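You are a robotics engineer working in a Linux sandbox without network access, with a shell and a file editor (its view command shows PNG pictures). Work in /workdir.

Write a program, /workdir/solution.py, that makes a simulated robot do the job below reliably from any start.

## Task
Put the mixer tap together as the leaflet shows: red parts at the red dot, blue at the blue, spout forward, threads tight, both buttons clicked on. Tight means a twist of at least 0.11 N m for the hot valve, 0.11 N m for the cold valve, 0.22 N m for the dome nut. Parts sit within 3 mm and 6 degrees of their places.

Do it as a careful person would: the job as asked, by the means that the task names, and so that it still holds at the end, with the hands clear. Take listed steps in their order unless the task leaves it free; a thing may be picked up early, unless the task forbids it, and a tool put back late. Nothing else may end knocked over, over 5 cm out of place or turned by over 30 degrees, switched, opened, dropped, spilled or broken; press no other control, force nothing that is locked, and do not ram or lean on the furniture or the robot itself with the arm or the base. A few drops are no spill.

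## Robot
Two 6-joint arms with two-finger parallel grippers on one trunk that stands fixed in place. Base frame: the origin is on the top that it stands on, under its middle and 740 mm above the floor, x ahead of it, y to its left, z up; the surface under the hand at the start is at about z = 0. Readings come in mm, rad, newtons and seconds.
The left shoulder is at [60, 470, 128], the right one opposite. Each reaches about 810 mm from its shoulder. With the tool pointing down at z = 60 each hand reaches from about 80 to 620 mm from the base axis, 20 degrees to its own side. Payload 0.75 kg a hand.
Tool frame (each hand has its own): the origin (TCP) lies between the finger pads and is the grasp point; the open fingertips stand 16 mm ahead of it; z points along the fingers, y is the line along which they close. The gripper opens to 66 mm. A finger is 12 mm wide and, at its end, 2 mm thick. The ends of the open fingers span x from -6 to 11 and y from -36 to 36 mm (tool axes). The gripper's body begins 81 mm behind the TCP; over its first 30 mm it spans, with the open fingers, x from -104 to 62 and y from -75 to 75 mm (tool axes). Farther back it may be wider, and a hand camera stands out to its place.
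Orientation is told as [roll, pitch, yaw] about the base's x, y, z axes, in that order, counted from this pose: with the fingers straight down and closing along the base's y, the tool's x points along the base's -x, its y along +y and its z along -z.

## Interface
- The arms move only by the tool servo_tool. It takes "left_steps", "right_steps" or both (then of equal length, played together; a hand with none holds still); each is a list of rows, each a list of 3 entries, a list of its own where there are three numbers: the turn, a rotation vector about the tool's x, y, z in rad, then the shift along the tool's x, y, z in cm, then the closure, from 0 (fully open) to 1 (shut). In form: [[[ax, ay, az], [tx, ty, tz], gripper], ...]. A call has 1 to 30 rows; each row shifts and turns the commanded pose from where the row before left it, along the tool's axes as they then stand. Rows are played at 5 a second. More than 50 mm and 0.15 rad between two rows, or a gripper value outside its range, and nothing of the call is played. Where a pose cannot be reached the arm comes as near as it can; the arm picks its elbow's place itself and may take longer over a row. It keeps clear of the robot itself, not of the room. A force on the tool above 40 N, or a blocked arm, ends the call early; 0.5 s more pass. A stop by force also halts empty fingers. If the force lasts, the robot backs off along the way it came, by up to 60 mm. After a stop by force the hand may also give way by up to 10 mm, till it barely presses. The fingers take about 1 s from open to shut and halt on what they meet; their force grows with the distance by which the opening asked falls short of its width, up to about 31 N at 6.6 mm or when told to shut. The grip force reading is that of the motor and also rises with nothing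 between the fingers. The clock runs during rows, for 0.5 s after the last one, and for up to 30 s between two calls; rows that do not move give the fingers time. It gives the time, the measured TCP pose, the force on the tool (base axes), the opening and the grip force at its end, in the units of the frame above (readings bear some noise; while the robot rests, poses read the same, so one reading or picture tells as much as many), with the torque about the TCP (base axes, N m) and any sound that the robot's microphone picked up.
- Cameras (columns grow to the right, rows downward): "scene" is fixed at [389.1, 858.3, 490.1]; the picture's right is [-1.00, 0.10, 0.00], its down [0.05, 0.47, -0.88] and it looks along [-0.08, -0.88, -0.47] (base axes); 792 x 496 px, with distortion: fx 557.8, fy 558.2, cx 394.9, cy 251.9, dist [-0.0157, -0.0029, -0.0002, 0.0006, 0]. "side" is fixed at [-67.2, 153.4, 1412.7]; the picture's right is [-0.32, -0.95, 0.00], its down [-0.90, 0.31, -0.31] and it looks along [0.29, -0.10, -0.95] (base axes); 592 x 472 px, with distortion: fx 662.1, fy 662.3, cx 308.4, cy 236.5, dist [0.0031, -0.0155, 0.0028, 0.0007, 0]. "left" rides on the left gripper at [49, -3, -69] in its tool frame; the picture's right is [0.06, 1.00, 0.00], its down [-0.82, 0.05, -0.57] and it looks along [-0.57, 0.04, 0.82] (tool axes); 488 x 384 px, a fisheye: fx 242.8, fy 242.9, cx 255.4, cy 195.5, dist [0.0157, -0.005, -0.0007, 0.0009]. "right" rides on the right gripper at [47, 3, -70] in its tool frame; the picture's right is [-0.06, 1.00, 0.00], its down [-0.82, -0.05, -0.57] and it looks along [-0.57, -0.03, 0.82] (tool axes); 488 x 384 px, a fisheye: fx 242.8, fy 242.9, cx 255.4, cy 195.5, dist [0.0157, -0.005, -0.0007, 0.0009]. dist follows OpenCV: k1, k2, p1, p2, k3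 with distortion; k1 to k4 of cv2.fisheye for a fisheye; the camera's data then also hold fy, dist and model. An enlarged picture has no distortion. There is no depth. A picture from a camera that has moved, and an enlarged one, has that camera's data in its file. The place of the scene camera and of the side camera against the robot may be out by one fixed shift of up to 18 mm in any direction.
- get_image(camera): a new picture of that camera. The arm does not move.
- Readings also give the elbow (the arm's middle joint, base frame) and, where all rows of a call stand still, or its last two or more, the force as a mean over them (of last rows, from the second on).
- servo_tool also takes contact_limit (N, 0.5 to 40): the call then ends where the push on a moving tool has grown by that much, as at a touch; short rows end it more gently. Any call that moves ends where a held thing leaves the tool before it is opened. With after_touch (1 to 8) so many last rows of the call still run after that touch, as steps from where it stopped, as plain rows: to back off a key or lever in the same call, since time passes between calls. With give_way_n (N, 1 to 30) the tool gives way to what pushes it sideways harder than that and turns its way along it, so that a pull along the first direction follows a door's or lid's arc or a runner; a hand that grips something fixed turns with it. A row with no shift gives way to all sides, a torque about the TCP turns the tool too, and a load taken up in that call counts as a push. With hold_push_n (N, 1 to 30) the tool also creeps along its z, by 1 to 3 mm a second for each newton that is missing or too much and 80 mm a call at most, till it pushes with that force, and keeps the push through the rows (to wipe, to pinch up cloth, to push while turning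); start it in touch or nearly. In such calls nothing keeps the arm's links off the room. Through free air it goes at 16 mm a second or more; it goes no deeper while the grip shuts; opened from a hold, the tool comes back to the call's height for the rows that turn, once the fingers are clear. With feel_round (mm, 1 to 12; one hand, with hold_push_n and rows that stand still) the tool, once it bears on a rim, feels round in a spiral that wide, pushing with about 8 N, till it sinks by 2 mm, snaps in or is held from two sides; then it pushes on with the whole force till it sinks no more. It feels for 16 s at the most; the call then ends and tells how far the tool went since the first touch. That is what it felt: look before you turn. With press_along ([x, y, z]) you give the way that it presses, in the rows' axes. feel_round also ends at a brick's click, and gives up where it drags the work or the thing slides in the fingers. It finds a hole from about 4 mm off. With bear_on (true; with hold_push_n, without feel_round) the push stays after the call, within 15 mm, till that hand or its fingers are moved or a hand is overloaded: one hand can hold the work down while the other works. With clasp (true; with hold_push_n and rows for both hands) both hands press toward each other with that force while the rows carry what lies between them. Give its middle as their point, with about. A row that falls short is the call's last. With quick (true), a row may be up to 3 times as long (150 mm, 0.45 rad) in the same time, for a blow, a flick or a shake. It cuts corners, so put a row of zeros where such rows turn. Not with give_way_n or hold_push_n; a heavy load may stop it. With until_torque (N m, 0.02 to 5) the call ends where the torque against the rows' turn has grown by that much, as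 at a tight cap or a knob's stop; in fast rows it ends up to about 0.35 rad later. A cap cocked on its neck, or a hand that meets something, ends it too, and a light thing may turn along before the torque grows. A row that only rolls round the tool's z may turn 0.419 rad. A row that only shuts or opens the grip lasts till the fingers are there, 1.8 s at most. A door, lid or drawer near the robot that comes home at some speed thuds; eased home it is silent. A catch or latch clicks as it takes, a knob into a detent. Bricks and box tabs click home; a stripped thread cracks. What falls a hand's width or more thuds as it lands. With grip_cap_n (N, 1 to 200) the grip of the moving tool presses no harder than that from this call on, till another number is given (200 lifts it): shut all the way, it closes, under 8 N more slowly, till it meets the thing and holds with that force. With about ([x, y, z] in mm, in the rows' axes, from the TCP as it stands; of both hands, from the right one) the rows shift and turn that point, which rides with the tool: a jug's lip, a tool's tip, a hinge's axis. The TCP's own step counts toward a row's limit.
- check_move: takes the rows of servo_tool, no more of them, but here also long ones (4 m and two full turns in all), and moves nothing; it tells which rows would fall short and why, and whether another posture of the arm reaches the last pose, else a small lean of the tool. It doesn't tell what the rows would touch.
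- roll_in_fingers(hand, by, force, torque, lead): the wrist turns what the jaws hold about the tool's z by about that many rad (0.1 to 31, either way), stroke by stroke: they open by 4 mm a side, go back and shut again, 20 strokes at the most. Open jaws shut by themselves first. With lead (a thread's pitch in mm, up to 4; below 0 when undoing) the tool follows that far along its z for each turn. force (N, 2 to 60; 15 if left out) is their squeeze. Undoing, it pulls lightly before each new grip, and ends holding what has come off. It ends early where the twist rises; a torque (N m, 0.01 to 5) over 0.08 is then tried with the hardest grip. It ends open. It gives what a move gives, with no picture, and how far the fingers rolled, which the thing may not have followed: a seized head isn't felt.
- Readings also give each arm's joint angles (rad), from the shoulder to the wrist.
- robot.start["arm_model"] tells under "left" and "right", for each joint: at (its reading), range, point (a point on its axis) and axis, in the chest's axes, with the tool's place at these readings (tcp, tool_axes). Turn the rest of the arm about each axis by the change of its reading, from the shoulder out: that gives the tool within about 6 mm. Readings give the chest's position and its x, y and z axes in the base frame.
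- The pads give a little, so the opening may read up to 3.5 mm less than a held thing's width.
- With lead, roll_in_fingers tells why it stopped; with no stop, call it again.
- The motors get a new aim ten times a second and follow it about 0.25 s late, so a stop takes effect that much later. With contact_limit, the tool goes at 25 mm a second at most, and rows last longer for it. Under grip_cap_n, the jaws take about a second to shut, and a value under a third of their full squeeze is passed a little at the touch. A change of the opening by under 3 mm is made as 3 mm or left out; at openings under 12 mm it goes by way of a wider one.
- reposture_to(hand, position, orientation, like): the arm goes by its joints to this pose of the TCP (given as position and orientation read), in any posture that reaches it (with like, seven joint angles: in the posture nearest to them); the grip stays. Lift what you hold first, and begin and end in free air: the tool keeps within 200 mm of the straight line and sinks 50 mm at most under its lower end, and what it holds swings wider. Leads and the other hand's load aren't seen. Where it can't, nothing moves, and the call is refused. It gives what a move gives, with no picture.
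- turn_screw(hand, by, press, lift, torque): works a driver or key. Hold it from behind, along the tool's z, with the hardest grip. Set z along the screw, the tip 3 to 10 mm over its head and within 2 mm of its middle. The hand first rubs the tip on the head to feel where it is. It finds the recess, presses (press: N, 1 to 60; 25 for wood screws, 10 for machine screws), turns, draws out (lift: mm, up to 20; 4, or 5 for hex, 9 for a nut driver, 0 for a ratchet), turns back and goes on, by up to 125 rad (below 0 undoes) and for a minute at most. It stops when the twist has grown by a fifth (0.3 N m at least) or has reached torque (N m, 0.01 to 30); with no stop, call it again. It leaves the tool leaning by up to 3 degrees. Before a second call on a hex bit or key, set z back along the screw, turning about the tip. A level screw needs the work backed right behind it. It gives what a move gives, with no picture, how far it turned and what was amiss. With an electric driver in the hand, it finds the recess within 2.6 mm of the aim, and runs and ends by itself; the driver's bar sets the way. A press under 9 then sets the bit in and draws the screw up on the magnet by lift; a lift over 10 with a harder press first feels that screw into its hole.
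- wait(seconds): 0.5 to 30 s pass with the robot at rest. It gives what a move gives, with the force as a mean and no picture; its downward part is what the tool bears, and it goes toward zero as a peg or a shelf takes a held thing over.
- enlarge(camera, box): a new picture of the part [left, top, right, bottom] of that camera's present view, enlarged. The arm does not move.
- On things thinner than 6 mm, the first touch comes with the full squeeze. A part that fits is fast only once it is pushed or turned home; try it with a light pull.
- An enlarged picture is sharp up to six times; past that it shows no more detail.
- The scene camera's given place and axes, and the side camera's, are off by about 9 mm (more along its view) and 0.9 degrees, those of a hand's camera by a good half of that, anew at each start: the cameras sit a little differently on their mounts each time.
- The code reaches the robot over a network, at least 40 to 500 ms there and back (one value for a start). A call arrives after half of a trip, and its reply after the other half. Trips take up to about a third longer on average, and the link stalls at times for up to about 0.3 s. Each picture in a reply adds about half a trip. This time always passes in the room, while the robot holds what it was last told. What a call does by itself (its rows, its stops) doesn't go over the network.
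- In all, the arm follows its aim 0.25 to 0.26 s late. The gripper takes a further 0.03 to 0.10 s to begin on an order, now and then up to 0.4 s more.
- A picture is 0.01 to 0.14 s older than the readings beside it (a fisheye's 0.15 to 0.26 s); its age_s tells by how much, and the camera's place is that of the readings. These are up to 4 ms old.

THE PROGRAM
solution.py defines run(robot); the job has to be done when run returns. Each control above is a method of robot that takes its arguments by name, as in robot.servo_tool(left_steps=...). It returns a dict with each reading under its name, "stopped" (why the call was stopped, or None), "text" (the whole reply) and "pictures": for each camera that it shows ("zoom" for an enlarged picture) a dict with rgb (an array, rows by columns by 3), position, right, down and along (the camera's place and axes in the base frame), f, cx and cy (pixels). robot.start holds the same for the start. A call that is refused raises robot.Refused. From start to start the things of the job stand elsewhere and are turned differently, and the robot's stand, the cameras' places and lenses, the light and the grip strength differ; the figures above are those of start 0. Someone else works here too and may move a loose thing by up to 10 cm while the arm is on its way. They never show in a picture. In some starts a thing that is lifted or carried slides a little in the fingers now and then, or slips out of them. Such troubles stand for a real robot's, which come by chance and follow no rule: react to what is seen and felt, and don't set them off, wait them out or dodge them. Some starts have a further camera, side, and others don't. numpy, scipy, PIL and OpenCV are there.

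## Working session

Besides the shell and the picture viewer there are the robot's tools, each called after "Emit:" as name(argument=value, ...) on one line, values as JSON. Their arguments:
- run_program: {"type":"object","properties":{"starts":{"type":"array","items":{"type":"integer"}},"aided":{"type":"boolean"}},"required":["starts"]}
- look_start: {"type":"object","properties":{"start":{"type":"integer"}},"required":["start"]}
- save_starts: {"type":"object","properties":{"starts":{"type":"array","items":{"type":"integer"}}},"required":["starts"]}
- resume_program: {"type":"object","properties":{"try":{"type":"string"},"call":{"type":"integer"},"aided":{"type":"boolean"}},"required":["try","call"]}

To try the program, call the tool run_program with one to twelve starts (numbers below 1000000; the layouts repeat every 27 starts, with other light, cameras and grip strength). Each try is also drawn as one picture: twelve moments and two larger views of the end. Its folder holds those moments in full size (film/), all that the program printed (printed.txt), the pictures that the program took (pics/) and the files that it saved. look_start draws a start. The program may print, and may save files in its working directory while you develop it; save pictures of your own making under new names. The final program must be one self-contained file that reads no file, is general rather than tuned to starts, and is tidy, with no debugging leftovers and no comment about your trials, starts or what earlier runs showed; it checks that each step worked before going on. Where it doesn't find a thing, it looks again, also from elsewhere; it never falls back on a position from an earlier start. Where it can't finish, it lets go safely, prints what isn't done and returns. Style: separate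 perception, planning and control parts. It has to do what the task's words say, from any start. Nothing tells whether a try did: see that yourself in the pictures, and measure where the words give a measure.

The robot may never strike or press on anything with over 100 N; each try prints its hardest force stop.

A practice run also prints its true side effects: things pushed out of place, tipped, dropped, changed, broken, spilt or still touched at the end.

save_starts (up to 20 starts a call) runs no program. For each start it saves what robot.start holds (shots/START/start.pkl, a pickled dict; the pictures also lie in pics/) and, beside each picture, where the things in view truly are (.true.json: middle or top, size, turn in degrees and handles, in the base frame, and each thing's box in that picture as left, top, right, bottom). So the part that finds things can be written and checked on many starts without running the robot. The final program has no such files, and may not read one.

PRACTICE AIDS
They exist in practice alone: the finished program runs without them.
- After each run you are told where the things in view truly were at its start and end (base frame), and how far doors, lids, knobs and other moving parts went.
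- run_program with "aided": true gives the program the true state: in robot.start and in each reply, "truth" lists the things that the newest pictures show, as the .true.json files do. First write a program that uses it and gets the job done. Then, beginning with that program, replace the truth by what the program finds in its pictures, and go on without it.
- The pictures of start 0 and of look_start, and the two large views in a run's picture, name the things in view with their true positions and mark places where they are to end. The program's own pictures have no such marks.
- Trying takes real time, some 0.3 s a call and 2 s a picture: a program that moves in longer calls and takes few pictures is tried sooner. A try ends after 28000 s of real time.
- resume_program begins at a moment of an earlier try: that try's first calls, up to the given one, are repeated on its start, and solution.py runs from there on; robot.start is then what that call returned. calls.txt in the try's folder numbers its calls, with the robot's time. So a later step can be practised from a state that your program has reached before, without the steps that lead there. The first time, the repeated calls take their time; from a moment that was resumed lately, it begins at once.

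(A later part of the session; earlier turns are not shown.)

View /workdir/tmp/s326.png

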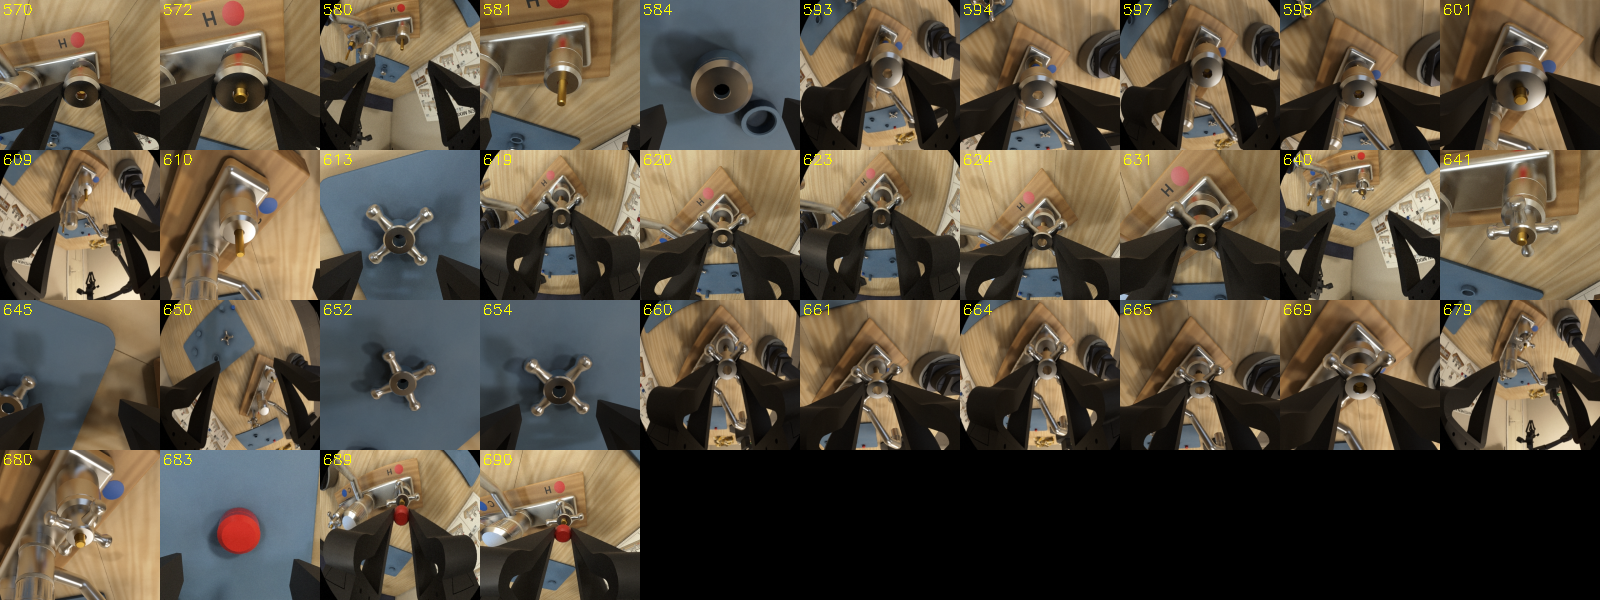

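View /workdir/tmp/s331.png

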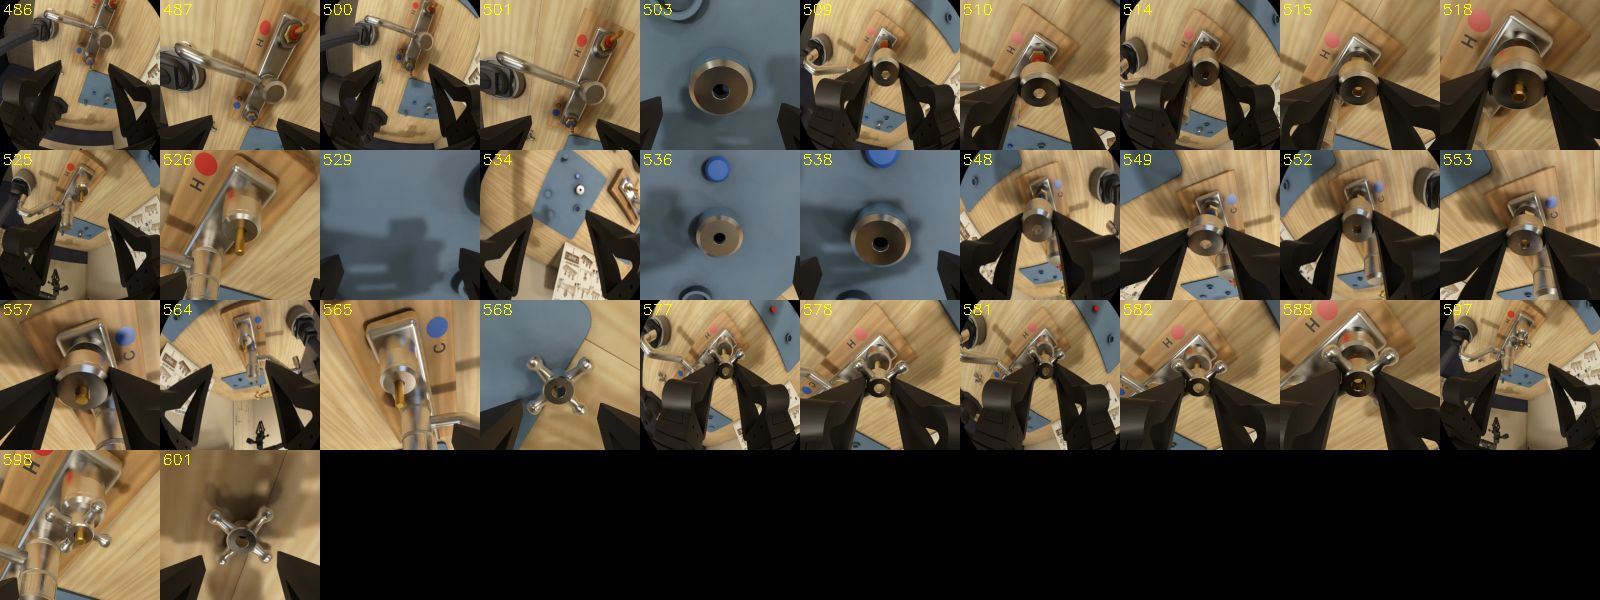

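View /workdir/tmp/s340.png

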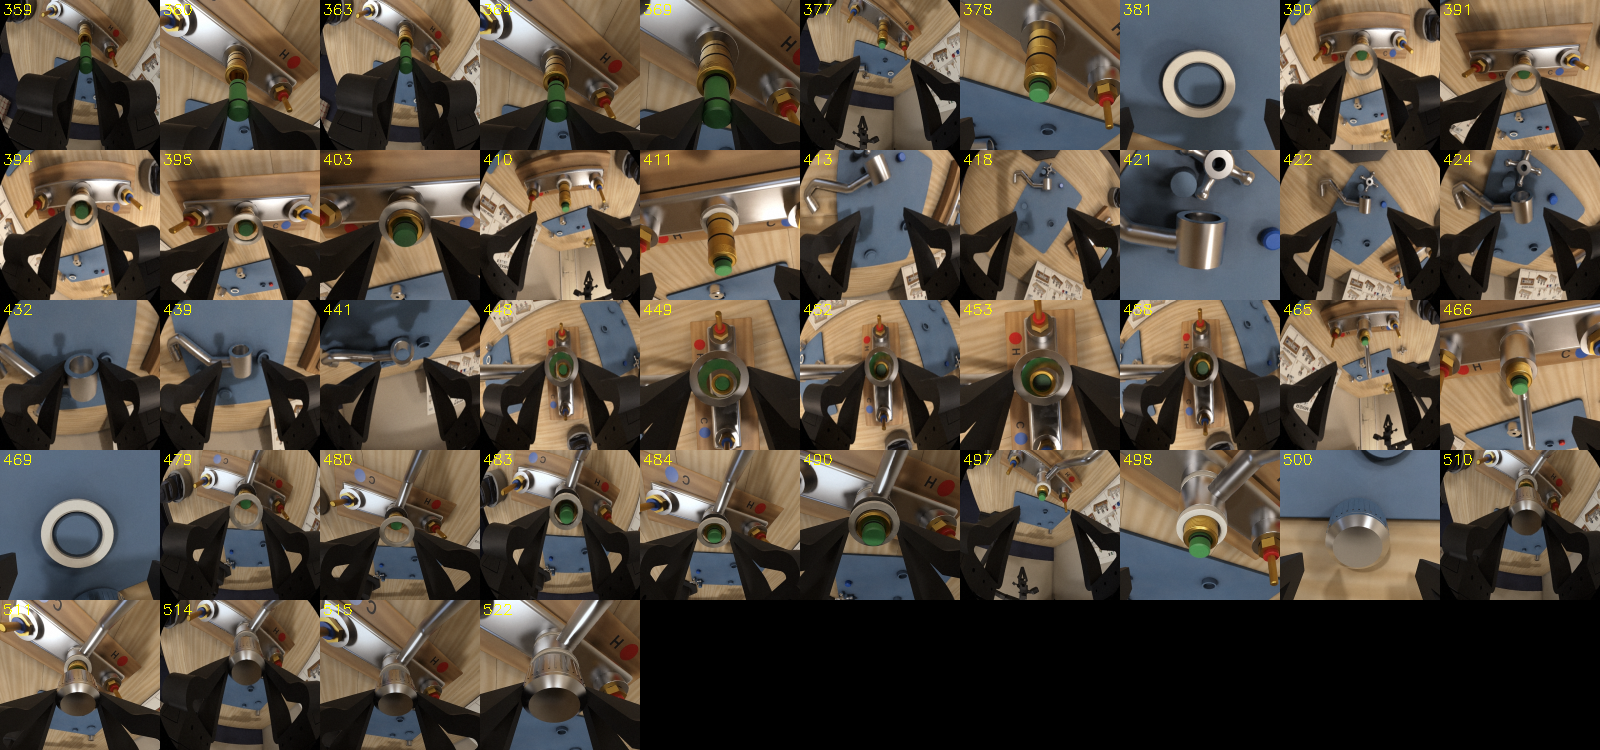

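```bash
cd /workdir && python - <<'E'
import glob, cv2, numpy as np, os
rows=[]
for start in (327,328,343):
    fs=sorted(glob.glob(f'runs/044_start{start}/pics/*_zoom.png'), key=lambda f:int(os.path.basename(f).split('_')[0]))
    n=len(fs); fs=fs[int(0.46*n):int(0.72*n):2][:16]
    tiles=[]
    for f in fs:
        im=cv2.resize(cv2.imread(f),(200,200),interpolation=cv2.INTER_AREA)
        cv2.putText(im,f"{start}:"+os.path.basename(f).split('_')[0],(2,14),0,0.5,(0,255,255),1); tiles.append(im)
    while len(tiles)<16: tiles.append(np.zeros_like(tiles[0]))
    rows+=[np.hstack(tiles[:8]),np.hstack(tiles[8:])]
cv2.imwrite('tmp/hidden.png',np.vstack(rows))
E
cmp solution.py runs/044_start326/solution.py && echo "solution.py is the file that ran"; grep -c "_log\|pickle\|truth\|open(" solution.py
```

```text
solution.py is the file that ran
0
```

View /workdir/tmp/hidden.png

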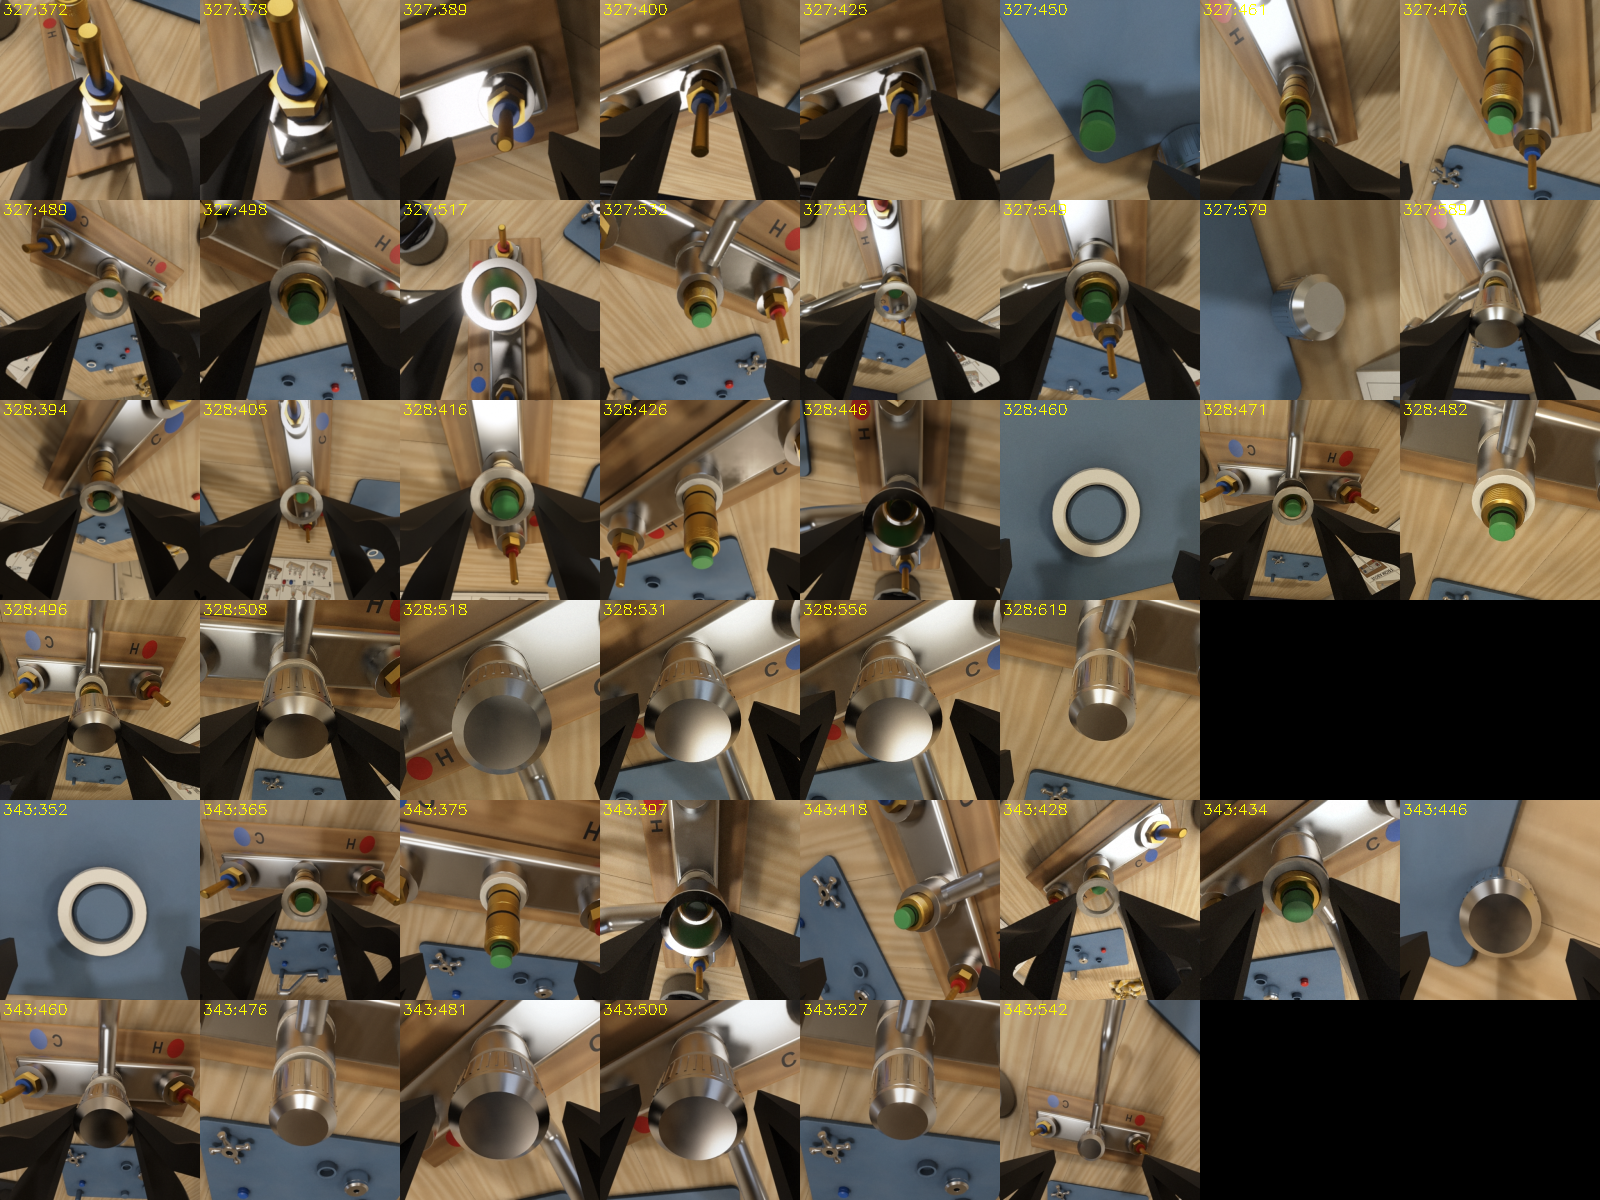

